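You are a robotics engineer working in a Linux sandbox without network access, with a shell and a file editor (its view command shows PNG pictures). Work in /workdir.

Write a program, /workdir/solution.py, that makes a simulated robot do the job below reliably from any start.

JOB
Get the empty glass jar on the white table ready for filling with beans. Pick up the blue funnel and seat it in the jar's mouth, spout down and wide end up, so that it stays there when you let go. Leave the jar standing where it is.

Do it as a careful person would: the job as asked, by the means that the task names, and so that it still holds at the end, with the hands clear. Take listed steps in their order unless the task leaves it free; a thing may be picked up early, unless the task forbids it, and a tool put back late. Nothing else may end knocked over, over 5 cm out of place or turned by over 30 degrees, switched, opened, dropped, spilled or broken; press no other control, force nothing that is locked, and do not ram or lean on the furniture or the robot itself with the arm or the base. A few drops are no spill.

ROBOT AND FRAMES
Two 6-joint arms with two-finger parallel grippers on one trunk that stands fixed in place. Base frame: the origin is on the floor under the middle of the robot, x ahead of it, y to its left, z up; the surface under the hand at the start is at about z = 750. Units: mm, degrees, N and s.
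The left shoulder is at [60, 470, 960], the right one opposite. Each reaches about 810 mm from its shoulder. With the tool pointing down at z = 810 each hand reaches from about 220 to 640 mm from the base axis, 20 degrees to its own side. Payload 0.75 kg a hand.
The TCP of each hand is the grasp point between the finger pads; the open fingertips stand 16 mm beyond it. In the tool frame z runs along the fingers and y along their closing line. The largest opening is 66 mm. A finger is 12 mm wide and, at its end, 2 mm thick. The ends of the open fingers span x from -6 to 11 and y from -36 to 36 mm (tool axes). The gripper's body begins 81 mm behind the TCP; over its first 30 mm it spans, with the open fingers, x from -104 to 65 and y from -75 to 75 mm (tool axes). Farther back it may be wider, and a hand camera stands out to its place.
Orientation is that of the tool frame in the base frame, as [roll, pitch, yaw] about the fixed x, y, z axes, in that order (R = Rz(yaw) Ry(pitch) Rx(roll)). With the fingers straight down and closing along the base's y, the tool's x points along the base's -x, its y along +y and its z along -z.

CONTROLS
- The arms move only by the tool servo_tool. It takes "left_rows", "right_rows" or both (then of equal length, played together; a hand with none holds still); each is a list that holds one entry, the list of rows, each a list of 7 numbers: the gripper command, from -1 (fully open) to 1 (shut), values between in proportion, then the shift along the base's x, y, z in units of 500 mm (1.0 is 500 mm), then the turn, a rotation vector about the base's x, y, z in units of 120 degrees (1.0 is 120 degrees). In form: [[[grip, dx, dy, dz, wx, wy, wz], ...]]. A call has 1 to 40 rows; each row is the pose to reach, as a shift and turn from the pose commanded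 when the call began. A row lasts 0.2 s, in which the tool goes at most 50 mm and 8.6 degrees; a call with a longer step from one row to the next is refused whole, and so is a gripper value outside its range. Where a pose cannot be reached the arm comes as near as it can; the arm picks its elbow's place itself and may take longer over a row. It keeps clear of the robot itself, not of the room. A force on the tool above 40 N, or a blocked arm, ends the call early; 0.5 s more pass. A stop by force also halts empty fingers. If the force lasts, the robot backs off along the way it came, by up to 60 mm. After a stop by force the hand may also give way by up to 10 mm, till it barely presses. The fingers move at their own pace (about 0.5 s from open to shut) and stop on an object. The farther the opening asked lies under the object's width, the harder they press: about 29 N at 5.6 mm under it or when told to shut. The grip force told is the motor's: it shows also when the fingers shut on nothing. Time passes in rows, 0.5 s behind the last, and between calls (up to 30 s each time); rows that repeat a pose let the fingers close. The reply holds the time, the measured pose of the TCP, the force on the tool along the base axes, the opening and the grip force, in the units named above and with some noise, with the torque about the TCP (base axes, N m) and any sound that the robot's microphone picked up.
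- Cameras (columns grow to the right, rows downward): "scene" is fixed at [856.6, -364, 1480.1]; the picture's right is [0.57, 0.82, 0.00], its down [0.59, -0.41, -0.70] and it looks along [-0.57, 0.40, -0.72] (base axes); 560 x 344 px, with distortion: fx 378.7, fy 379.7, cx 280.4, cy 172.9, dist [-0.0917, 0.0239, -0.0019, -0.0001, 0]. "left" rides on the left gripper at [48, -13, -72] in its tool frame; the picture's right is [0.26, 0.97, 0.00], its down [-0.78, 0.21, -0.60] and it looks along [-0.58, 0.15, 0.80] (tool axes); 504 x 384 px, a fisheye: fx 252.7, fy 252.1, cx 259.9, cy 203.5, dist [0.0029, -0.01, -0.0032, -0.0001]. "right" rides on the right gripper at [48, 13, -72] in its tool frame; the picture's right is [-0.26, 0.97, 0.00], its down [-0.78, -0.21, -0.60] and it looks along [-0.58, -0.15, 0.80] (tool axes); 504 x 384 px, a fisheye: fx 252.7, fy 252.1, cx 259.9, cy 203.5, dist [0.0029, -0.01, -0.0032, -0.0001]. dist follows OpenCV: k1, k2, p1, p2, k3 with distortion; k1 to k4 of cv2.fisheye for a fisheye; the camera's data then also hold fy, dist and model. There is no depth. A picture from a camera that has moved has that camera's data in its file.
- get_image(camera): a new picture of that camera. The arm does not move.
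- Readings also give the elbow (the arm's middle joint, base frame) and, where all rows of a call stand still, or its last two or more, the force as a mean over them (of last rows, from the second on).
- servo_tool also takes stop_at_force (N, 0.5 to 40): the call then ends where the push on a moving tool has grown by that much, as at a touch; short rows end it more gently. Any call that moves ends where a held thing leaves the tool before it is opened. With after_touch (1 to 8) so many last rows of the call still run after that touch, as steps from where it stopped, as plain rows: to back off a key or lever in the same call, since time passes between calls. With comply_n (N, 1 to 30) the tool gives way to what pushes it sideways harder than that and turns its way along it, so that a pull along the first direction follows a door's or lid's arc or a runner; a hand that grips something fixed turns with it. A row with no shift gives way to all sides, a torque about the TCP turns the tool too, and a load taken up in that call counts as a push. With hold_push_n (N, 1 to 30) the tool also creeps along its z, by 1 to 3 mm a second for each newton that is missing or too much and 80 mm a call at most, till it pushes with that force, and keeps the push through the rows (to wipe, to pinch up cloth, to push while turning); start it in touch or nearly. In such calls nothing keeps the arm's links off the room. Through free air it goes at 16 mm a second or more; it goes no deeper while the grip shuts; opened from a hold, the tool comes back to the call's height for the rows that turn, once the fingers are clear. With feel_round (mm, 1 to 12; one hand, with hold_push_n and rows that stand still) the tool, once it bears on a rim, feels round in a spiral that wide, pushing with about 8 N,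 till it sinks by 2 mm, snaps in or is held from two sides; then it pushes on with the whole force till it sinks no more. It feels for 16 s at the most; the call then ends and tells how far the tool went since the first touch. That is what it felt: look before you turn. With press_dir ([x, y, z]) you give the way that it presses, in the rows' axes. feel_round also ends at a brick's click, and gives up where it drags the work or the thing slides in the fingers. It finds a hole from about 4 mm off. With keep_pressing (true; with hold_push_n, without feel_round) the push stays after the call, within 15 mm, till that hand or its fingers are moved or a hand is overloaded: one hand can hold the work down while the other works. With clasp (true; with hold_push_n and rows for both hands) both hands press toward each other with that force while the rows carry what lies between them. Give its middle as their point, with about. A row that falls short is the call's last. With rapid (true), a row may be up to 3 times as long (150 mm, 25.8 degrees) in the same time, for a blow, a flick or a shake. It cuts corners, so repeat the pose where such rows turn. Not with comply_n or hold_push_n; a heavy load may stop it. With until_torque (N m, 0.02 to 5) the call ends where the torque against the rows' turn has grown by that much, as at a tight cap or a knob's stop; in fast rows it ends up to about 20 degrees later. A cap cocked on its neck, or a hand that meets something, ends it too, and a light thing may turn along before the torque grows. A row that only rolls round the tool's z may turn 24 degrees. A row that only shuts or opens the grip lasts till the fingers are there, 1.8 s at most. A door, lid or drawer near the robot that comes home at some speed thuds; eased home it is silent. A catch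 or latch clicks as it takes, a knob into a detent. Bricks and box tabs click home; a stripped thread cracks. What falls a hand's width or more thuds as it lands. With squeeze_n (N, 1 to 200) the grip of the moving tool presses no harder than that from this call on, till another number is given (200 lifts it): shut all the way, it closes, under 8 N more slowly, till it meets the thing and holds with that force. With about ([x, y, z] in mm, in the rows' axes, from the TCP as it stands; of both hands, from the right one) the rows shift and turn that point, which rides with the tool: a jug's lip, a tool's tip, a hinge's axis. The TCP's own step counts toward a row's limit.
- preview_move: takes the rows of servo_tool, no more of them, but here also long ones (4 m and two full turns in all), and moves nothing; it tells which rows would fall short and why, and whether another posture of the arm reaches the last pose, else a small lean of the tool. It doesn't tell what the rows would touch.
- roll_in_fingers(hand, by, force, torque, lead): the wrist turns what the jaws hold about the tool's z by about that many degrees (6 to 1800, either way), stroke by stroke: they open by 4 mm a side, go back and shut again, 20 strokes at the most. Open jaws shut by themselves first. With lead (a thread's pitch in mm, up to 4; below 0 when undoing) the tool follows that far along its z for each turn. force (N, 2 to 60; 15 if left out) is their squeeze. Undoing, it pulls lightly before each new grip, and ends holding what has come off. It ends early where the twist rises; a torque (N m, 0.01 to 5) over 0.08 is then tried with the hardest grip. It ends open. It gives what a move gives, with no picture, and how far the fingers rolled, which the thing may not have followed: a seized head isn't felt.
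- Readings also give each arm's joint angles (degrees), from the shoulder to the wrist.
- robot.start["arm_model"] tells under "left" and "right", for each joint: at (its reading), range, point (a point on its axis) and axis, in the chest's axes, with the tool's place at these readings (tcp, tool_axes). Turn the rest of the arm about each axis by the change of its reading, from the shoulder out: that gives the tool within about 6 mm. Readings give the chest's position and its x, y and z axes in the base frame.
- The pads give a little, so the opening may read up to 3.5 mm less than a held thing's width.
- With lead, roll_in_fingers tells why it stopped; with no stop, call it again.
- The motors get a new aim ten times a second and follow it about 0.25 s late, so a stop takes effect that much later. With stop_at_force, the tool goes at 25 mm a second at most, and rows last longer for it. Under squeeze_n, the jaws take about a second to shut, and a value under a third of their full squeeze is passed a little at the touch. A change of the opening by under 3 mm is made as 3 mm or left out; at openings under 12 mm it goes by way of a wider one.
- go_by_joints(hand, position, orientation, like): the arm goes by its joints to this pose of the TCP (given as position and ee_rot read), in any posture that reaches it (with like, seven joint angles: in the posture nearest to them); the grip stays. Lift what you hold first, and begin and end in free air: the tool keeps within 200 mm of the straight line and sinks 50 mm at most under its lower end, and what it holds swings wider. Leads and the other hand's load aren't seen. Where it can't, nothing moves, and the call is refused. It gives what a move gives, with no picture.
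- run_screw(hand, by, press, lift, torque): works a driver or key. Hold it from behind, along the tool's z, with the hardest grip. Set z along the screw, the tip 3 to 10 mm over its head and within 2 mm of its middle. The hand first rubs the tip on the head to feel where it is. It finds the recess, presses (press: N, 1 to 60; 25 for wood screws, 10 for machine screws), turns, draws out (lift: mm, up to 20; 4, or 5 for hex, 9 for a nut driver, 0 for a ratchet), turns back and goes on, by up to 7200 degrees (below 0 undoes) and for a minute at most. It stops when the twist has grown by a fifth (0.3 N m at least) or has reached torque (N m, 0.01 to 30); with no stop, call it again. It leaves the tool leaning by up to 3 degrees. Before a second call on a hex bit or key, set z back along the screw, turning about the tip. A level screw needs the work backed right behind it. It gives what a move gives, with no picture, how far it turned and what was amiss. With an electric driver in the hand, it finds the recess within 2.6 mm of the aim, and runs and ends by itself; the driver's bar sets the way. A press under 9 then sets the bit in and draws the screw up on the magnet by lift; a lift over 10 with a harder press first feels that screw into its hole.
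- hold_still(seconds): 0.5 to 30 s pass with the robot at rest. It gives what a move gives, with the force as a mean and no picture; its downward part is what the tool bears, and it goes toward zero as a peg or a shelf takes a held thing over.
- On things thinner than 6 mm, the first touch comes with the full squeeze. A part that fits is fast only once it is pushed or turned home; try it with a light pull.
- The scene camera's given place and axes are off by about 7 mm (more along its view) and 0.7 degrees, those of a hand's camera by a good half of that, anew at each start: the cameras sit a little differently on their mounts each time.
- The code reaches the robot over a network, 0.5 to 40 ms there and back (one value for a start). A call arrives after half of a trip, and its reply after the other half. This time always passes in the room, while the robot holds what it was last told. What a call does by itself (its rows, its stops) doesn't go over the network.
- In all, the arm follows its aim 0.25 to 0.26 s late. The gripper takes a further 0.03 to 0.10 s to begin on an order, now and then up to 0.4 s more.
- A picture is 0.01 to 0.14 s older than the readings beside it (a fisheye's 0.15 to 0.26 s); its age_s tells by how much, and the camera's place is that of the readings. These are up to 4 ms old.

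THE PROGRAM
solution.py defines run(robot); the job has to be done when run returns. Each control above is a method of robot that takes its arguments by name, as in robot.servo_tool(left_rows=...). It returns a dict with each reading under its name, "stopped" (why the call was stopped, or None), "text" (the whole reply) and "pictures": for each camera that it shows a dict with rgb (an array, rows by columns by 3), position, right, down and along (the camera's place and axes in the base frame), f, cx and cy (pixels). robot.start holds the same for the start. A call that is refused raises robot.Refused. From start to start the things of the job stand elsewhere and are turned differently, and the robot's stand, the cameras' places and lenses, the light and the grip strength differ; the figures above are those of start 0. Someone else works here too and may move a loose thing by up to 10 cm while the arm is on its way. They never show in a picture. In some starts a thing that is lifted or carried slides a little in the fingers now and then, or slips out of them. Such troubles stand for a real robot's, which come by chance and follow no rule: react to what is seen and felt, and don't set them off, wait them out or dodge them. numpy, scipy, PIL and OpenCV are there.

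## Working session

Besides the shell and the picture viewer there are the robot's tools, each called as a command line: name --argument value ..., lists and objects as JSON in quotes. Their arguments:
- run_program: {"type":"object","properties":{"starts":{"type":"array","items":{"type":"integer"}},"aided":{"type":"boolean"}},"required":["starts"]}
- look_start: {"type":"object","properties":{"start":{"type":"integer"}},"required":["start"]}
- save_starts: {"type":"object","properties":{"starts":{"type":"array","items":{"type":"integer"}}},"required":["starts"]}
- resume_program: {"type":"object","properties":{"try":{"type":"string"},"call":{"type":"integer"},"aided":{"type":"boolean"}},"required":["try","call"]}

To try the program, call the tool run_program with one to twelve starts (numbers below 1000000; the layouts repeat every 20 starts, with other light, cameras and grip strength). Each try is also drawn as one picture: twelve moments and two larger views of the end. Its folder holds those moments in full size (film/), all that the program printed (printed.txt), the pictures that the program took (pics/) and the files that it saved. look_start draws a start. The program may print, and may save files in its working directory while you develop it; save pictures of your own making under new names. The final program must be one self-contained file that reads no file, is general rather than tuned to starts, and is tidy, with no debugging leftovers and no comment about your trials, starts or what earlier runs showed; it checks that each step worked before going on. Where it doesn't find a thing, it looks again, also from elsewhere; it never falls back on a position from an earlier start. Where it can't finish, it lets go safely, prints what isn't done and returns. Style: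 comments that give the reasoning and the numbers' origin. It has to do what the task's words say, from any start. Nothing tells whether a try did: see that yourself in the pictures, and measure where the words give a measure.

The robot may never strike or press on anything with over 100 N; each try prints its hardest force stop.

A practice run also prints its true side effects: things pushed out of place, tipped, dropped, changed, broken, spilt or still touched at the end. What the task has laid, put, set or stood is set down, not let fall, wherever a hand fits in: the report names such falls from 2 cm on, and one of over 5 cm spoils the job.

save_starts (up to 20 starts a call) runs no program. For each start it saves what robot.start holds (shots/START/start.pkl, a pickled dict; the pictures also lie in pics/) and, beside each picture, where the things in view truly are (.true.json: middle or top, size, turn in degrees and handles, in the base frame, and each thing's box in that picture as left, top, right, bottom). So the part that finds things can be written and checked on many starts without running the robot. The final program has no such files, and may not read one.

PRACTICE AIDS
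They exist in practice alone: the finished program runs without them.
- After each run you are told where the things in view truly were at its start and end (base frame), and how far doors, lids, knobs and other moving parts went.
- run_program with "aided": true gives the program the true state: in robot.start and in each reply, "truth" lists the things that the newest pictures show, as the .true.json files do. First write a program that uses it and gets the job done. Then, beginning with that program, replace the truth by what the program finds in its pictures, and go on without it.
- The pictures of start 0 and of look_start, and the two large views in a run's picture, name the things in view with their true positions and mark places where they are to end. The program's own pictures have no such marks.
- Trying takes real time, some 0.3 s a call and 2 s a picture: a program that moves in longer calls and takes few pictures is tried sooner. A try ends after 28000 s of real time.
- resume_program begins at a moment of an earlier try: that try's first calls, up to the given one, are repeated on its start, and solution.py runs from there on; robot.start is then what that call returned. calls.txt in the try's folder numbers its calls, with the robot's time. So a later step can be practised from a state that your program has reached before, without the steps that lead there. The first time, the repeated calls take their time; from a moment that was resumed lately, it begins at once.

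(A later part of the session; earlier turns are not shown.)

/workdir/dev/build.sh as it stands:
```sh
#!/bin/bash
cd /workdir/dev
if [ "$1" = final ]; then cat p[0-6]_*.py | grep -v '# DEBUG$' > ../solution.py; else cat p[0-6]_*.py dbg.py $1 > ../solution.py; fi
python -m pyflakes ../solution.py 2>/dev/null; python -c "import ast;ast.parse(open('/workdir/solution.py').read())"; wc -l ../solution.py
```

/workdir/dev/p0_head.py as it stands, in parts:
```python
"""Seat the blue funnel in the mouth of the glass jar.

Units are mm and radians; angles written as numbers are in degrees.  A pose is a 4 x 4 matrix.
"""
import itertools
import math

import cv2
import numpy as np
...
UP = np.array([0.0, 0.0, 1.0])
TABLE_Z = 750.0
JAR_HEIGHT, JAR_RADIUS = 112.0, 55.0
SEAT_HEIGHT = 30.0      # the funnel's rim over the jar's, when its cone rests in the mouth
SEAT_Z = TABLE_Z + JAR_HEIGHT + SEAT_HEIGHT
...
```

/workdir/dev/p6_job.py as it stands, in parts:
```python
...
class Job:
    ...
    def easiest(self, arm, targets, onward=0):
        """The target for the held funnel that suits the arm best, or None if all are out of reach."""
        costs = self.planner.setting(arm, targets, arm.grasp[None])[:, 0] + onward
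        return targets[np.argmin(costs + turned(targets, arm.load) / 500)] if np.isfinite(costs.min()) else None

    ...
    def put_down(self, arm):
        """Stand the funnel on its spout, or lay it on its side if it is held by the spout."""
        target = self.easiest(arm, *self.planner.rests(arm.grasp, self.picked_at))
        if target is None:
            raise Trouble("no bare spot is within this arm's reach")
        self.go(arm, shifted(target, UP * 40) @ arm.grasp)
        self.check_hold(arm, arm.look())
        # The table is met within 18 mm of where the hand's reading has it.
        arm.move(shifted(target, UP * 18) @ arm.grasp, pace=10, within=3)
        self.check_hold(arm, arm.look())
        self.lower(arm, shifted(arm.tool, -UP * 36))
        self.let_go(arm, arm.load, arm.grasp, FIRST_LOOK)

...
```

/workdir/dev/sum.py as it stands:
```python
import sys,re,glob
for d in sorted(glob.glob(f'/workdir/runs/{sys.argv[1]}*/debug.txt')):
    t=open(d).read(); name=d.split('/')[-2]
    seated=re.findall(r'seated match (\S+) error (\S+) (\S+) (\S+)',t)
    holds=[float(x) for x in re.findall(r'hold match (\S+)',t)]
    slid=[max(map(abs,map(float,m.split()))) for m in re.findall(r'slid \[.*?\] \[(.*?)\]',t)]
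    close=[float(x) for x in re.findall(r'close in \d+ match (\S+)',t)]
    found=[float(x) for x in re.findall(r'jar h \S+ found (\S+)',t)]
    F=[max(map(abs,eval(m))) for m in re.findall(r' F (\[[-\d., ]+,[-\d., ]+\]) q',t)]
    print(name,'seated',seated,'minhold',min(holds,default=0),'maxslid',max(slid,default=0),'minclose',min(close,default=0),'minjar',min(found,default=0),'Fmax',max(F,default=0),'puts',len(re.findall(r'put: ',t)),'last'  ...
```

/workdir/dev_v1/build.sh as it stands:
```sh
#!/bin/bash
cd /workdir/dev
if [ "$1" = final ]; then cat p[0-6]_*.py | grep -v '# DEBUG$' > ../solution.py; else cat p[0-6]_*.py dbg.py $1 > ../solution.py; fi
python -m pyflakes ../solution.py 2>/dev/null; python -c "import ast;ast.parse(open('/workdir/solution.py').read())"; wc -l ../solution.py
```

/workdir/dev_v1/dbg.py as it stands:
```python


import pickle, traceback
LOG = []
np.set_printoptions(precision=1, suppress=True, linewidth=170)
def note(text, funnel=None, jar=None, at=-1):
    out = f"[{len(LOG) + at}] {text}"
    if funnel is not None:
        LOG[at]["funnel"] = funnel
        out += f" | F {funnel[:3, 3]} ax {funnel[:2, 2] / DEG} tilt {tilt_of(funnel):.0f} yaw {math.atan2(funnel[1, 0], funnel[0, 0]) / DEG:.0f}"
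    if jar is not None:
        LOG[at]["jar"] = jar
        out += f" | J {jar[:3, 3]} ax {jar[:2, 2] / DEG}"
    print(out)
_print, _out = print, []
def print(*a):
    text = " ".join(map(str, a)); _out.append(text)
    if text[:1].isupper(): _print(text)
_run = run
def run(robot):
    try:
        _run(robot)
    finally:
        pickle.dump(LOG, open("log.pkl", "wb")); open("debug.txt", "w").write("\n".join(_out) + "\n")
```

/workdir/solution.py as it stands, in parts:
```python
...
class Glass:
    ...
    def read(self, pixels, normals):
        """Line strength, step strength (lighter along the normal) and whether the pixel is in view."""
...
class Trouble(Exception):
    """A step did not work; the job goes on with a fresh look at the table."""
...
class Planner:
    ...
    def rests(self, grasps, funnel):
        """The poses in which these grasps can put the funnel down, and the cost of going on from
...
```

run_program --starts '[133,134,135,136,137,138,139,140,141,142,143,144]'

```text
start 133: the program ran to its end; ended at 54 s after 46 calls; force stops 0; side effects: none; picture: runs/021_start133/film.png
truly, at the start (base frame, mm): funnel middle [528.0, 327.0, 786.0], turned -82.0 degrees; jar top [411.0, -55.0, 756.0], turned -63.0 degrees; glass jar middle [411.0, -55.0, 806.0], turned -63.0 degrees; bowl middle [602.0, 37.0, 779.0], turned -90.0 degrees; bowl middle [475.0, 615.0, 779.0], turned -90.0 degrees
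truly, at the end (base frame, mm): funnel middle [410.0, -50.0, 855.0], turned -85.0 degrees; jar top [411.0, -55.0, 756.0], turned -63.0 degrees; sponge middle [315.0, 616.0, 766.0]; glass stopper middle [502.0, -363.0, 772.0], turned -90.0 degrees; bowl middle [475.0, 615.0, 779.0], turned -90.0 degrees; flour scoop middle [192.0, -695.0, 771.0], turned -10.0 degrees; kitchen scale middle [419.0, -696.0, 759.0], turned -92.0 degrees; kitchen scale tare button middle [332.0, -748.0, 769.0], slid to -0.0 (shut 0.0, open 2.0)
truly, parts that move: kitchen scale tare button slides from 0 (shut) to 2 (open) mm: -0 at the start, -0 to -0 on the way, -0 at the end
The funnel sits in the jar's mouth.

start 134: the program ran to its end; ended at 97 s after 86 calls; force stops 0; side effects: none; picture: runs/021_start134/film.png
truly, at the start (base frame, mm): funnel middle [455.0, 88.0, 786.0], turned 132.0 degrees; jar top [339.0, -217.0, 756.0], turned -53.0 degrees; glass jar middle [339.0, -217.0, 806.0], turned -53.0 degrees; bowl middle [569.0, -135.0, 779.0], turned -90.0 degrees; glass stopper middle [602.0, -413.0, 772.0], turned -90.0 degrees
truly, at the end (base frame, mm): funnel middle [341.0, -221.0, 856.0], turned 124.0 degrees; sponge middle [415.0, 566.0, 766.0]; glass jar middle [339.0, -217.0, 806.0], turned -53.0 degrees; flour scoop middle [292.0, -745.0, 771.0], turned -10.0 degrees; bowl middle [575.0, 565.0, 779.0], turned -90.0 degrees; glass stopper middle [602.0, -413.0, 772.0], turned -90.0 degrees
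The funnel sits in the jar's mouth.

start 135: the program ran to its end; ended at 82 s after 63 calls; force stops 0; side effects: none; picture: runs/021_start135/film.png
truly, at the start (base frame, mm): funnel middle [275.0, 33.0, 786.0], turned -154.0 degrees; glass jar middle [273.0, -184.0, 806.0], turned -126.0 degrees; bowl middle [470.0, -185.0, 779.0], turned -90.0 degrees; glass stopper middle [552.0, -463.0, 772.0], turned -90.0 degrees
truly, at the end (base frame, mm): funnel middle [277.0, -183.0, 855.0], turned -174.0 degrees; sponge middle [365.0, 516.0, 766.0]; bowl middle [525.0, 515.0, 779.0], turned -90.0 degrees; glass stopper middle [552.0, -463.0, 772.0], turned -90.0 degrees; glass jar middle [273.0, -184.0, 806.0], turned -126.0 degrees; bowl middle [470.0, -185.0, 779.0], turned -90.0 degrees
Looking again: the funnel is not where it was a moment ago
The funnel sits in the jar's mouth.

start 136: the program ran to its end; ended at 98 s after 91 calls; force stops 0; side effects: none; picture: runs/021_start136/film.png
truly, at the start (base frame, mm): funnel middle [455.0, 133.0, 786.0], turned -91.0 degrees; jar top [407.0, -256.0, 756.0], turned -61.0 degrees; glass jar middle [407.0, -256.0, 806.0], turned -61.0 degrees; bowl middle [602.0, -203.0, 779.0], turned -90.0 degrees; glass stopper middle [502.0, -413.0, 772.0], turned -90.0 degrees
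truly, at the end (base frame, mm): funnel middle [406.0, -252.0, 856.0], turned -77.0 degrees; sponge middle [315.0, 566.0, 766.0]; glass stopper middle [502.0, -413.0, 772.0], turned -90.0 degrees; glass jar middle [407.0, -256.0, 806.0], turned -61.0 degrees; flour scoop middle [192.0, -745.0, 771.0], turned -10.0 degrees; kitchen scale middle [419.0, -746.0, 759.0], turned -92.0 degrees; kitchen scale tare button middle [331.0, -798.0, 769.0], slid to -0.0 (shut 0.0, open 2.0)
truly, parts that move: kitchen scale tare button slides from 0 (shut) to 2 (open) mm: -0 at the start, -0 to -0 on the way, -0 at the end
The funnel sits in the jar's mouth.

start 137: the program ran to its end; ended at 67 s after 59 calls; force stops 0; side effects: none; picture: runs/021_start137/film.png
truly, at the start (base frame, mm): funnel middle [302.0, 118.0, 786.0], turned 164.0 degrees; jar top [386.0, -156.0, 756.0], turned -130.0 degrees; glass jar middle [386.0, -156.0, 806.0], turned -130.0 degrees; bowl middle [586.0, -135.0, 779.0], turned -90.0 degrees
truly, at the end (base frame, mm): funnel middle [390.0, -160.0, 855.0], turned 139.0 degrees; jar top [386.0, -156.0, 756.0], turned -130.0 degrees; sponge middle [415.0, 566.0, 766.0]; bowl middle [575.0, 565.0, 779.0], turned -90.0 degrees; flour scoop middle [292.0, -745.0, 771.0], turned -10.0 degrees; glass jar middle [386.0, -156.0, 806.0], turned -130.0 degrees; glass stopper middle [602.0, -413.0, 772.0], turned -90.0 degrees
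Looking again: the funnel is not where it was a moment ago
The funnel sits in the jar's mouth.

start 138: the program ran to its end; ended at 107 s after 97 calls; force stops 0; side effects: none; picture: runs/021_start138/film.png
truly, at the start (base frame, mm): funnel middle [255.0, 14.0, 777.0], turned -94.0 degrees; jar top [336.0, -168.0, 756.0], turned 145.0 degrees; glass jar middle [336.0, -168.0, 806.0], turned 145.0 degrees; bowl middle [522.0, -135.0, 779.0], turned -90.0 degrees; glass stopper middle [552.0, -413.0, 772.0], turned -90.0 degrees
truly, at the end (base frame, mm): funnel middle [338.0, -164.0, 856.0], turned -117.0 degrees; glass stopper middle [552.0, -413.0, 772.0], turned -90.0 degrees; glass jar middle [336.0, -168.0, 806.0], turned 145.0 degrees; flour scoop middle [242.0, -745.0, 771.0], turned -10.0 degrees; kitchen scale middle [469.0, -746.0, 759.0], turned -92.0 degrees
truly, parts that move: kitchen scale tare button slides from 0 (shut) to 2 (open) mm: -0 at the start, -0 to -0 on the way, -0 at the end
The funnel sits in the jar's mouth.

start 139: the program ran to its end; ended at 50 s after 40 calls; force stops 0; side effects: none; picture: runs/021_start139/film.png
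truly, at the start (base frame, mm): funnel middle [347.0, -103.0, 786.0], turned 112.0 degrees; glass jar middle [377.0, -273.0, 806.0], turned -129.0 degrees; glass stopper middle [502.0, -413.0, 772.0], turned -90.0 degrees
truly, at the end (base frame, mm): funnel middle [377.0, -278.0, 856.0], turned 113.0 degrees; sponge middle [315.0, 566.0, 766.0]; glass jar middle [377.0, -273.0, 806.0], turned -129.0 degrees; bowl middle [475.0, 565.0, 779.0], turned -90.0 degrees; glass stopper middle [502.0, -413.0, 772.0], turned -90.0 degrees; flour scoop middle [192.0, -745.0, 771.0], turned -10.0 degrees; kitchen scale middle [419.0, -746.0, 759.0], turned -92.0 degrees; kitchen scale tare button middle [331.0, -798.0, 769.0], slid to -0.0 (shut 0.0, open 2.0)
truly, parts that move: kitchen scale tare button slides from 0 (shut) to 2 (open) mm: -0 at the start, -0 to -0 on the way, -0 at the end
The funnel sits in the jar's mouth.

start 140: the program ran to its end; ended at 121 s after 108 calls; force stops 0; side effects: none; picture: runs/021_start140/film.png
truly, at the start (base frame, mm): funnel middle [512.0, 107.0, 786.0], turned -13.0 degrees; glass jar middle [482.0, -170.0, 806.0], turned 25.0 degrees; bowl middle [652.0, -222.0, 779.0], turned -90.0 degrees; glass stopper middle [552.0, -413.0, 772.0], turned -90.0 degrees
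truly, at the end (base frame, mm): funnel middle [477.0, -170.0, 856.0], turned -10.0 degrees; jar top [482.0, -170.0, 756.0], turned 25.0 degrees; sponge middle [365.0, 566.0, 766.0]; bowl middle [525.0, 565.0, 779.0], turned -90.0 degrees; glass stopper middle [552.0, -413.0, 772.0], turned -90.0 degrees; flour scoop middle [242.0, -745.0, 771.0], turned -10.0 degrees; kitchen scale middle [469.0, -746.0, 759.0], turned -92.0 degrees; glass jar middle [482.0, -170.0, 806.0], turned 25.0 degrees
truly, parts that move: kitchen scale tare button slides from 0 (shut) to 2 (open) mm: -0 at the start, -0 to -0 on the way, -0 at the end
Looking again: the funnel is not where it was a moment ago
The funnel sits in the jar's mouth.

start 141: the program ran to its end; ended at 50 s after 44 calls; force stops 0; side effects: none; picture: runs/021_start141/film.png
truly, at the start (base frame, mm): funnel middle [345.0, 0.0, 786.0], turned 61.0 degrees; glass jar middle [410.0, -179.0, 806.0], turned -139.0 degrees; bowl middle [571.0, -185.0, 779.0], turned -90.0 degrees
truly, at the end (base frame, mm): funnel middle [407.0, -184.0, 856.0], turned 62.0 degrees; sponge middle [365.0, 516.0, 766.0]; bowl middle [525.0, 515.0, 779.0], turned -90.0 degrees; glass stopper middle [552.0, -463.0, 772.0], turned -90.0 degrees; glass jar middle [410.0, -179.0, 806.0], turned -139.0 degrees; flour scoop middle [242.0, -795.0, 771.0], turned -10.0 degrees
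The funnel sits in the jar's mouth.

start 142: the program ran to its end; ended at 124 s after 110 calls; force stops 0; side effects: none; picture: runs/021_start142/film.png
truly, at the start (base frame, mm): funnel middle [604.0, 269.0, 786.0], turned 165.0 degrees; jar top [508.0, -117.0, 756.0], turned -85.0 degrees; glass jar middle [508.0, -117.0, 806.0], turned -85.0 degrees; sponge middle [415.0, 566.0, 766.0]
truly, at the end (base frame, mm): funnel middle [513.0, -117.0, 856.0], turned 172.0 degrees; sponge middle [415.0, 566.0, 766.0]; bowl middle [575.0, 565.0, 779.0], turned -90.0 degrees; flour scoop middle [292.0, -745.0, 771.0], turned -10.0 degrees; glass stopper middle [602.0, -413.0, 772.0], turned -90.0 degrees
Looking again: the funnel is not where it was a moment ago
The funnel sits in the jar's mouth.

start 143: the program ran to its end; ended at 47 s after 43 calls; force stops 0; side effects: none; picture: runs/021_start143/film.png
truly, at the start (base frame, mm): funnel middle [347.0, 102.0, 786.0], turned -156.0 degrees; glass jar middle [425.0, -140.0, 806.0], turned 68.0 degrees
truly, at the end (base frame, mm): funnel middle [429.0, -137.0, 856.0], turned -139.0 degrees; sponge middle [315.0, 566.0, 766.0]; bowl middle [475.0, 565.0, 779.0], turned -90.0 degrees; glass stopper middle [502.0, -413.0, 772.0], turned -90.0 degrees; flour scoop middle [192.0, -745.0, 771.0], turned -10.0 degrees; kitchen scale middle [419.0, -746.0, 759.0], turned -92.0 degrees; glass jar middle [425.0, -140.0, 806.0], turned 68.0 degrees
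The funnel sits in the jar's mouth.

start 144: the program ran to its end; ended at 78 s after 65 calls; force stops 0; side effects: none; picture: runs/021_start144/film.png
truly, at the start (base frame, mm): funnel middle [313.0, 214.0, 786.0], turned 175.0 degrees; jar top [399.0, -41.0, 756.0], turned 48.0 degrees; glass jar middle [399.0, -41.0, 806.0], turned 48.0 degrees; bowl middle [475.0, 515.0, 779.0], turned -90.0 degrees; sponge middle [315.0, 516.0, 766.0]; bowl middle [602.0, -32.0, 779.0], turned -90.0 degrees
truly, at the end (base frame, mm): funnel middle [398.0, -45.0, 856.0], turned 87.0 degrees; jar top [399.0, -41.0, 756.0], turned 48.0 degrees; sponge middle [315.0, 516.0, 766.0]; bowl middle [475.0, 515.0, 779.0], turned -90.0 degrees; glass stopper middle [502.0, -463.0, 772.0], turned -90.0 degrees
Looking again: the funnel is not where it was a moment ago
The funnel sits in the jar's mouth.
```

```bash
cd /workdir/dev; python sum.py 021
```

```text
021_start133 seated [('0.88', '1.1', '0.3', '-2.1')] minhold 0.8 maxslid 5.1 minclose 0.88 minjar 0.37 Fmax 21.0 puts 4 last
021_start134 seated [('0.86', '1.1', '4.8', '-0.7')] minhold 0.84 maxslid 5.5 minclose 0.79 minjar 0.41 Fmax 23.0 puts 12 last
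021_start135 seated [('0.85', '1.7', '1.6', '-1.7')] minhold 0.86 maxslid 3.0 minclose 0.0 minjar 0.54 Fmax 28.6 puts 4 last
021_start136 seated [('0.77', '0.7', '2.0', '-1.2')] minhold 0.85 maxslid 4.8 minclose 0.81 minjar 0.45 Fmax 18.6 puts 13 last
021_start137 seated [('0.85', '1.4', '4.3', '-2.7')] minhold 0.8 maxslid 6.6 minclose 0.82 minjar 0.41 Fmax 24.4 puts 4 last
021_start138 seated [('0.81', '0.5', '3.5', '-1.0')] minhold 0.84 maxslid 3.6 minclose 0.76 minjar 0.41 Fmax 19.8 puts 15 last
021_start139 seated [('0.76', '1.2', '4.2', '-2.3')] minhold 0.91 maxslid 4.1 minclose 0.85 minjar 0.41 Fmax 13.1 puts 4 last
021_start140 seated [('0.83', '1.5', '3.1', '-2.4')] minhold 0.78 maxslid 4.5 minclose 0.0 minjar 0.44 Fmax 18.3 puts 12 last
021_start141 seated [('0.80', '4.5', '2.2', '-3.8')] minhold 0.92 maxslid 3.5 minclose 0.87 minjar 0.46 Fmax 20.3 puts 5 last
021_start142 seated [('0.85', '3.9', '1.4', '0.2')] minhold 0.65 maxslid 7.7 minclose 0.0 minjar 0.45 Fmax 20.8 puts 14 last
021_start143 seated [('0.83', '1.7', '1.0', '-0.9')] minhold 0.82 maxslid 5.9 minclose 0.78 minjar 0.43 Fmax 20.3 puts 4 last
021_start144 seated [('0.84', '0.5', '4.3', '0.4')] minhold 0.81 maxslid 4.4 minclose 0.83 minjar 0.43 Fmax 20.4 puts 4 last
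```

```bash
cd /workdir/dev; python - <<'E'
s=open('p6_job.py').read()
s=s.replace('''        """Stand the funnel on its spout, or lay it on its side if it is held by the spout."""
        target = self.easiest(arm, *self.planner.rests(arm.grasp, self.picked_at))
        if target is None:
            raise Trouble("no bare spot is within this arm's reach")
''','''        """Stand the funnel on its spout, or lay it on its side if it is held by the spout.  With no
        bare spot in reach, it goes back as it was found."""
        target = self.easiest(arm, *self.planner.rests(arm.grasp, self.picked_at))
        target = self.picked_at if target is None else target
''')
open('p6_job.py','w').write(s)
s=open('p0_head.py').read()
s=s.replace('''"""Seat the blue funnel in the mouth of the glass jar.

Units are''','''"""Seat the blue funnel in the mouth of the glass jar.

Shape models of the funnel and the jar are fitted to the pictures.  One hand pinches the funnel's
wall, carries it over the jar and lowers it, steered by its own camera.  If the funnel lies on its
side, or no arm reaches both things, it is first stood on a bare spot between the arms.  A step
that fails its check leads to a fresh look at the table.

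Units are''')
s=s.replace('''TABLE_Z = 750.0
JAR_HEIGHT, JAR_RADIUS = 112.0, 55.0
''','''TABLE_Z = 750.0         # as the task gives it
JAR_HEIGHT, JAR_RADIUS = 112.0, 55.0    # the jar's outer measures
''')
open('p0_head.py','w').write(s)
E
./build.sh final; awk 'length>110{print FILENAME":"FNR": "length": "$0}' ../solution.py | cut -c1-190; grep -n -i -E "debug|LOG|note\(|start [0-9]|trial|earlier" ../solution.py
```

```text
1285 ../solution.py
../solution.py:180: 112:             half_way = steps[0] + 0.25 * ((((across - inner) * unit(step)).sum(-1) < contrast / 2).sum(1) - 0.5)
../solution.py:183: 114:                      & (sample(self.covered * 1.0, probes[:, -1]) == 0) & (sample(mask * 1.0, beyond).sum(1) < 1))
../solution.py:403: 116:     frame = fit_funnel(outline, guess, [0.02, 0.02, 0.15 if view.fisheye else 0.3, tilting, tilting, 0.03], reach=4)
../solution.py:521: 113:         found, seen = self.evidence(pixels + np.arange(-1, 1.1, 0.5)[:, None, None] * normals, normals, JAR_PART)
../solution.py:741: 116:         view.covered = grown(view.dark, 1) & silhouette(view, finger_solids(self.opening, FINGER_BOUNDS), self.tool)
../solution.py:813: 114:     for half, offset, lean, side in itertools.product((90, 270), range(-35, 36, 10), range(-55, 46, 10), (-1, 1)):
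../solution.py:925: 112:         near, far = (self.setting(arm, shifted(self.seats(), shift), WALL_GRASPS).min(0) for shift in (0, away))
../solution.py:1120: 112:         return targets[np.argmin(costs + turned(targets, arm.load) / 500)] if np.isfinite(costs.min()) else None
318:        return np.r_[np.sign(miss) * scale * np.sqrt(np.log1p((miss / scale) ** 2)), x * trust]
469:        ground = cv2.morphologyEx(grey, cv2.MORPH_CLOSE, np.ones((7, 7)))
```

```bash
cd /workdir; ls; wc -l solution.py; awk 'length>110 {print FILENAME": "FNR": "length}' solution.py; cat dev/build.sh; sed -n 1,330p solution.py
```

```text
dev
dev_v1
pics
runs
shots
solution.py
start0
v
1285 solution.py
solution.py: 180: 112
solution.py: 183: 114
solution.py: 403: 116
solution.py: 521: 113
solution.py: 741: 116
solution.py: 813: 114
solution.py: 925: 112
solution.py: 1120: 112
#!/bin/bash
cd /workdir/dev
if [ "$1" = final ]; then cat p[0-6]_*.py | grep -v '# DEBUG$' > ../solution.py; else cat p[0-6]_*.py dbg.py $1 > ../solution.py; fi
python -m pyflakes ../solution.py 2>/dev/null; python -c "import ast;ast.parse(open('/workdir/solution.py').read())"; wc -l ../solution.py
"""Seat the blue funnel in the mouth of the glass jar.

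Shape models of the funnel and the jar are fitted to the pictures.  One hand pinches the funnel's
wall, carries it over the jar and lowers it, steered by its own camera.  If the funnel lies on its
side, or no arm reaches both things, it is first stood on a bare spot between the arms.  A step
that fails its check leads to a fresh look at the table.

Units are mm and radians; angles written as numbers are in degrees.  A pose is a 4 x 4 matrix.
"""
import itertools
import math

import cv2
import numpy as np
from scipy.ndimage import binary_fill_holes, gaussian_filter, map_coordinates
from scipy.optimize import least_squares
from scipy.spatial import cKDTree
from scipy.spatial.transform import Rotation

DEG = math.pi / 180
UP = np.array([0.0, 0.0, 1.0])
TABLE_Z = 750.0         # as the task gives it
JAR_HEIGHT, JAR_RADIUS = 112.0, 55.0    # the jar's outer measures
SEAT_HEIGHT = 30.0      # the funnel's rim over the jar's, when its cone rests in the mouth
SEAT_Z = TABLE_Z + JAR_HEIGHT + SEAT_HEIGHT
CARRY_Z = TABLE_Z + JAR_HEIGHT + 25     # the carried funnel stays above this: the jar is the tallest thing
TRAVEL_Z = SEAT_Z + 45                  # and a travelling hand above this, clear of a funnel in the jar


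# ------------------------------------------------------------------------------------ geometry

def unit(v):
    v = np.asarray(v, float)
    return v / (np.linalg.norm(v, axis=-1, keepdims=True) + 1e-12)


def turn(vector):
    """Rotation matrix of a rotation vector."""
    return cv2.Rodrigues(np.asarray(vector, float))[0]


def turn_vector(matrix):
    return Rotation.from_matrix(matrix).as_rotvec()


def swing(a, b):
    """The smallest rotation that takes direction a to direction b."""
    return turn(unit(np.cross(a, b)) * angle(a, b))


def angle(a, b):
    return math.atan2(np.linalg.norm(np.cross(a, b)), np.dot(a, b))


def pose(axes, origin):
    matrix = np.eye(4)
    matrix[:3, :3], matrix[:3, 3] = axes, origin
    return matrix


def place(frame, points):
    return np.asarray(points, float) @ frame[:3, :3].T + frame[:3, 3]


def shifted(frames, shift):
    """A pose, or a stack of them, moved without turning."""
    frames = np.array(frames)
    frames[..., :3, 3] += shift
    return frames


def nudged(frame, x):
    """The frame shifted by x[:3] (mm) and turned about its origin by x[3:] (degrees)."""
    return pose(turn(x[3:] * DEG) @ frame[:3, :3], frame[:3, 3] + x[:3])


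def gap(a, b):
    """Shift and rotation vector from pose a to pose b."""
    return b[:3, 3] - a[:3, 3], turn_vector(b[:3, :3] @ a[:3, :3].T)


def between(a, b, count):
    """Poses in this many even steps from a to b."""
    shift, spin = gap(a, b)
    return [nudged(a, np.r_[shift, spin / DEG] * (step + 1) / count) for step in range(count)]


def turned(frames, frame):
    """The angle (degrees) between a pose, or each of a stack, and another."""
    return np.arccos(np.clip(((frames[..., :3, :3] * frame[:3, :3]).sum((-1, -2)) - 1) / 2, -1, 1)) / DEG


def apart(a, b):
    """Distance (mm) and angle (degrees) between two poses."""
    return np.linalg.norm(b[:3, 3] - a[:3, 3]), turned(a, b)


def ring(radius, z, count):
    a = np.arange(count) * 2 * math.pi / count
    return np.column_stack([radius * np.cos(a), radius * np.sin(a), np.full(count, float(z))])


# ------------------------------------------------------------------------------------ pictures

class View:
    """A picture with its camera.  Colours are divided by the table's white, which takes out
    the brightness and the colour cast."""

    def __init__(self, picture):
        u, _, vt = np.linalg.svd(np.column_stack([picture[k] for k in ("right", "down", "along")]))
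        self.axes = u @ vt
        self.origin = np.array(picture["position"], float)
        self.focal = np.array([picture["f"], picture.get("fy", picture["f"])])
        self.centre = np.array([picture["cx"], picture["cy"]])
        self.dist = np.array(picture.get("dist", np.zeros(5)), float)
        self.fisheye = picture.get("model") == "fisheye"
        rgb = np.asarray(picture["rgb"], np.float32)
        light = rgb.sum(2)
        white = (light >= np.percentile(light, 60)) & (rgb.min(2) > 0.7 * rgb.max(2))
        self.rgb = rgb / np.median(rgb[white] if white.any() else rgb.reshape(-1, 3) + 1, 0)
        self.size = np.array(light.shape[::-1])
        # Against the table's white the funnel reads about (0.29, 0.43, 0.48), while greys read alike
        # in all three.  The threshold is half of the funnel's lead of green and blue over red; in
        # deeper blues, such as water bottles, blue leads green by more.
        red, green, blue = np.moveaxis(cv2.GaussianBlur(self.rgb, (0, 0), 0.8), -1, 0)
        self.blue = (((green + blue) / 2 - red > 0.075) & (blue > green - 0.02)
                     & (cv2.GaussianBlur(green - red - (blue - green), (0, 0), 1.5) > 0))
        self.dark = (self.rgb.max(2) < 0.45) & ~self.blue
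        self.covered = np.zeros_like(self.dark)     # where the camera's own fingers may be

    def project(self, points):
        x, y, z = np.moveaxis((np.asarray(points, float) - self.origin) @ self.axes, -1, 0)
        k = self.dist
        if self.fisheye:
            r = np.hypot(x, y) + 1e-9
            t = np.minimum(np.arctan2(r, z), 1.5)
            s = t * np.polyval([*k[3::-1], 1], t * t) / r
            return np.stack([x * s, y * s], -1) * self.focal + self.centre
        x, y = x / np.maximum(z, 1), y / np.maximum(z, 1)
        r2 = np.minimum(x * x + y * y, 2)
        s = np.polyval([k[4], k[1], k[0], 1], r2)
        return np.stack([x * s + 2 * k[2] * x * y + k[3] * (r2 + 2 * x * x),
                         y * s + 2 * k[3] * x * y + k[2] * (r2 + 2 * y * y)],
                        -1) * self.focal + self.centre

    def rays(self, pixels):
        p = (np.asarray(pixels, float).reshape(-1, 2) - self.centre) / self.focal
        if self.fisheye:
            t = r = np.linalg.norm(p, axis=1) + 1e-9
            for _ in range(8):
                t = r / np.polyval([*self.dist[3::-1], 1], t * t)
            rays = np.column_stack([p * (np.sin(t) / r)[:, None], np.cos(t)])
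        else:
            p = cv2.undistortPoints(p[:, None], np.eye(3), self.dist)[:, 0]
            rays = unit(np.column_stack([p, np.ones(len(p))]))
        return rays @ self.axes.T

    def on_level(self, pixels, z):
        """Where the rays of these pixels come down to height z."""
        rays = self.rays(pixels)
        return self.origin + rays * ((z - self.origin[2]) / np.minimum(rays[:, 2:], -1e-3))

    def outline(self, mask, gap_width=0, contours=cv2.RETR_EXTERNAL):
        """Sub-pixel points of a region's edge, where the colour is half-way to that of the ground.
        Where a finger borders on it, the edge is not its own.  Edges that face the region again
        within gap_width pixels belong to holes and highlights, and are left out too."""
        image = cv2.GaussianBlur(self.rgb, (0, 0), 0.6)
        steps = np.arange(-3, 4.01, 0.25)
        found = [np.zeros((0, 2))]
        for contour in cv2.findContours(mask.astype(np.uint8), contours, cv2.CHAIN_APPROX_NONE)[0]:
            points = contour[:, 0].astype(float)
            if len(points) < 20:
                continue
            outward = unit(np.roll(points, -3, 0) - np.roll(points, 3, 0))[:, ::-1] * [-1, 1]
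            probes = points[:, None] + steps[:, None] * outward[:, None]
            across = np.stack([sample(image[..., i], probes) for i in range(3)], -1)
            inner = across[:, :3].mean(1, keepdims=True)
            step = across[:, -3:].mean(1, keepdims=True) - inner
            contrast = np.linalg.norm(step, axis=-1)
            half_way = steps[0] + 0.25 * ((((across - inner) * unit(step)).sum(-1) < contrast / 2).sum(1) - 0.5)
            beyond = points[:, None] + np.arange(3, gap_width)[:, None] * outward[:, None]
            clear = ((contrast[:, 0] > 0.15) & self.shows(probes[:, -1])
                     & (sample(self.covered * 1.0, probes[:, -1]) == 0) & (sample(mask * 1.0, beyond).sum(1) < 1))
            found.append((points + half_way[:, None] * outward)[clear])
        return np.vstack(found)

    def pixel_size(self, point):
        """What a pixel spans (mm) at this point."""
        return np.linalg.norm(point - self.origin) / self.focal[0]

    def shows(self, pixels):
        inside = ((pixels > 2) & (pixels < self.size - 3)).all(-1)
        if self.fisheye:        # its corners are black from about 60 degrees off the axis
            inside &= np.linalg.norm((pixels - self.centre) / self.focal, axis=-1) < 57 * DEG
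        return inside


def sample(image, pixels):
    return map_coordinates(image, [pixels[..., 1], pixels[..., 0]], order=1)


class Outline:
    """Edge pixels, laid on a flat picture plane that faces them, where convex solids have
    convex silhouettes."""

    def __init__(self, view, pixels):
        rays = view.rays(pixels)
        self.origin, self.scale = view.origin, view.focal[0]
        self.axes = swing(UP, unit(rays.mean(0)))
        self.points = self.flat(rays)

    def flat(self, rays):
        rays = rays @ self.axes
        return self.scale * rays[..., :2] / np.maximum(rays[..., 2:], 0.2 * np.abs(rays).max(-1)[..., None])

    def misses(self, solids, frame, join=np.min):
        """Signed distance (pixels) of each edge point from the silhouette of the convex solids:
        from that of all together, or with np.max from the part that they have in common."""
        distances = []
        for solid in solids:
            corners = self.flat(place(frame, solid) - self.origin)
            hull = corners[cv2.convexHull(corners.astype(np.float32), returnPoints=False)[:, 0]]
            normals = unit(np.roll(hull, -1, 0) - hull)[:, ::-1] * [1, -1]
            distances.append((self.points @ normals.T - (normals * hull).sum(1)).max(1))
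        return join(distances, 0)


# ------------------------------------------------------------------------------------ the funnel
# Its frame: origin in the middle of the rim, z out of the wide end, x toward the smaller tab.
# The shape is measured from close pictures.

FUNNEL_PROFILE = [(43.5, 0.0), (38.8, -26.2), (15.7, -51.2), (11.7, -72.0)]     # (radius, z)
FUNNEL_RADIUS, FUNNEL_HEIGHT = FUNNEL_PROFILE[0][0], -FUNNEL_PROFILE[-1][1]
TAB_CORNERS = [[(-36, 23.3), (-60.8, 19.2), (-63.3, 16.2), (-65.7, 4)],         # (x, half width)
               [(36, 22.2), (51.1, 18.8), (53.6, 15.8), (55.6, 4)]]
FUNNEL_SOLIDS = ([np.vstack([ring(*a, 48), ring(*b, 48)])
                  for a, b in zip(FUNNEL_PROFILE, FUNNEL_PROFILE[1:])]
                 + [np.array([(x, side * y, z) for x, y in tab for side in (-1, 1) for z in (0, -1.5)])
                    for tab in TAB_CORNERS])
FUNNEL_POINTS = np.vstack(FUNNEL_SOLIDS)
FUNNEL_CORNERS = np.vstack([ring(*FUNNEL_PROFILE[i], count) for i, count in ((0, 20), (1, 20), (3, 10))]
                           + [solid[::2] for solid in FUNNEL_SOLIDS[3:]])       # a coarse hull
HOLES = [np.array([*itertools.product((-63, -42), (-17, 17), [0])]),        # in the tabs and the spout
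         np.array([*itertools.product((42, 53), (-13, 13), [0])]), ring(9, -FUNNEL_HEIGHT, 16)]
# Looking in, the table shows through where the rim, the throat and the spout's end all leave it free.
BORE = [ring(42, 0, 48), ring(14.3, -51.7, 32), ring(10.2, -FUNNEL_HEIGHT, 32)]


def poses_tilted(tilts, rolls, yaws=range(0, 360, 15), height=None):
    """The funnel tilted, rolled about its axis and turned by these angles in all combinations,
    with its rim's middle at this height, or else touching the table."""
    angles = list(itertools.product(yaws, tilts, rolls))
    frames = np.tile(np.eye(4), (len(angles), 1, 1))
    frames[:, :3, :3] = Rotation.from_euler("ZYZ", angles, degrees=True).as_matrix()
    frames[:, 2, 3] = height or TABLE_Z - (frames[:, 2, :3] @ FUNNEL_POINTS.T).min(1)
    return frames


# It can rest on its spout, on its rim, or on its side, where the line from the spout's end to the
# cone's edge is level.  Leaning on something, it can have any tilt, but that is less likely.
LYING_TILT = math.atan2(*np.subtract(FUNNEL_PROFILE[1], FUNNEL_PROFILE[3])[::-1]) / DEG
ROLLS = range(0, 360, 20)
POSE_KINDS = [(1.0, poses_tilted([0], [0])), (1.0, poses_tilted([180], [0])),      # (likelihood, poses)
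              (1.0, poses_tilted([LYING_TILT], ROLLS)), (0.75, poses_tilted([30, 90, 115, 140, 160], ROLLS))]
SEATED_KIND = (1.0, poses_tilted([0, 15, 30], ROLLS, range(0, 360, 45), SEAT_Z))
TABS_SWAPPED = pose(turn(UP * math.pi), 0)


def tilt_of(frame):
    return angle(frame[:3, 2], UP) / DEG


def lowest(funnel):
    return place(funnel, FUNNEL_POINTS)[:, 2].min()


def silhouette(view, solids, frame):
    mask = np.zeros(view.blue.shape, np.uint8)
    for solid in solids:
        corners = np.round(view.project(place(frame, solid)) * 8).astype(np.int32)
        cv2.fillConvexPoly(mask, cv2.convexHull(corners), 1, cv2.LINE_8, 3)
    return mask > 0


def grown(mask, pixels):
    return cv2.dilate(mask.astype(np.uint8), np.ones((2 * round(pixels) + 1,) * 2)) > 0


def funnel_outline(view, blob, middle):
    edge = view.outline(blob, 16 / view.pixel_size(middle))     # the tabs' holes are 14 mm wide
    return Outline(view, edge[::len(edge) // 200 + 1]) if len(edge) >= 30 else None


def bore_outline(view, frame):
    """The edge of the light patch in the spout, if one shows through the wide end.  It tells the
    tilt far better than the rim does.  Unlike a highlight, it borders on the spout's dark inside."""
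    if angle(view.origin - frame[:3, 3], frame[:3, 2]) > 60 * DEG:
        return None
    inside = silhouette(view, FUNNEL_SOLIDS[:3], frame)
    near = grown(silhouette(view, BORE[2:], frame), 8 / view.pixel_size(frame[:3, 3])) & inside
    count, labels = cv2.connectedComponents((view.rgb[..., 0] > 0.55).astype(np.uint8))
    total, within = (np.bincount(part.ravel(), minlength=count) for part in (labels, labels[near]))
    patch = labels == np.argmax(within * (within > 0.8 * total))
    if not 60 < patch.sum() < near.sum() or view.dark[grown(patch, 4) & ~grown(patch, 2)].mean() < 0.1:
        return None
    edge = view.outline(~patch, contours=cv2.RETR_LIST)
    return Outline(view, edge) if len(edge) >= 20 else None


def fit_funnel(outline, guess, trust, bore=None, reach=6.0, start=None):
    """The pose near the guess whose silhouette runs through the outline.  trust holds what leaving
    the guess costs per mm and per degree, as pixels of one edge point; it settles what the outline
    leaves open.  Edge points farther off than reach hardly count."""

    def misses(x, scale):
        frame = nudged(guess, x)
        miss = np.r_[outline.misses(FUNNEL_SOLIDS, frame), bore.misses(BORE, frame, np.max) if bore else []]
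        return np.r_[np.sign(miss) * scale * np.sqrt(np.log1p((miss / scale) ** 2)), x * trust]

    shift, spin = gap(guess, guess if start is None else start)
    x = np.r_[shift, spin / DEG]
    for scale in (reach, 1.0):
        x = least_squares(misses, x, args=(scale,), max_nfev=15, xtol=1e-3, ftol=1e-3).x
    return nudged(guess, x)


def overlap(view, blob, frame):
    """Agreement of a blue region with the funnel in this pose, 1 at best.  Fingers may hide it,
    the spout's inside is not blue, and a tab is half hole."""
    body = silhouette(view, FUNNEL_SOLIDS[:3], frame)
```

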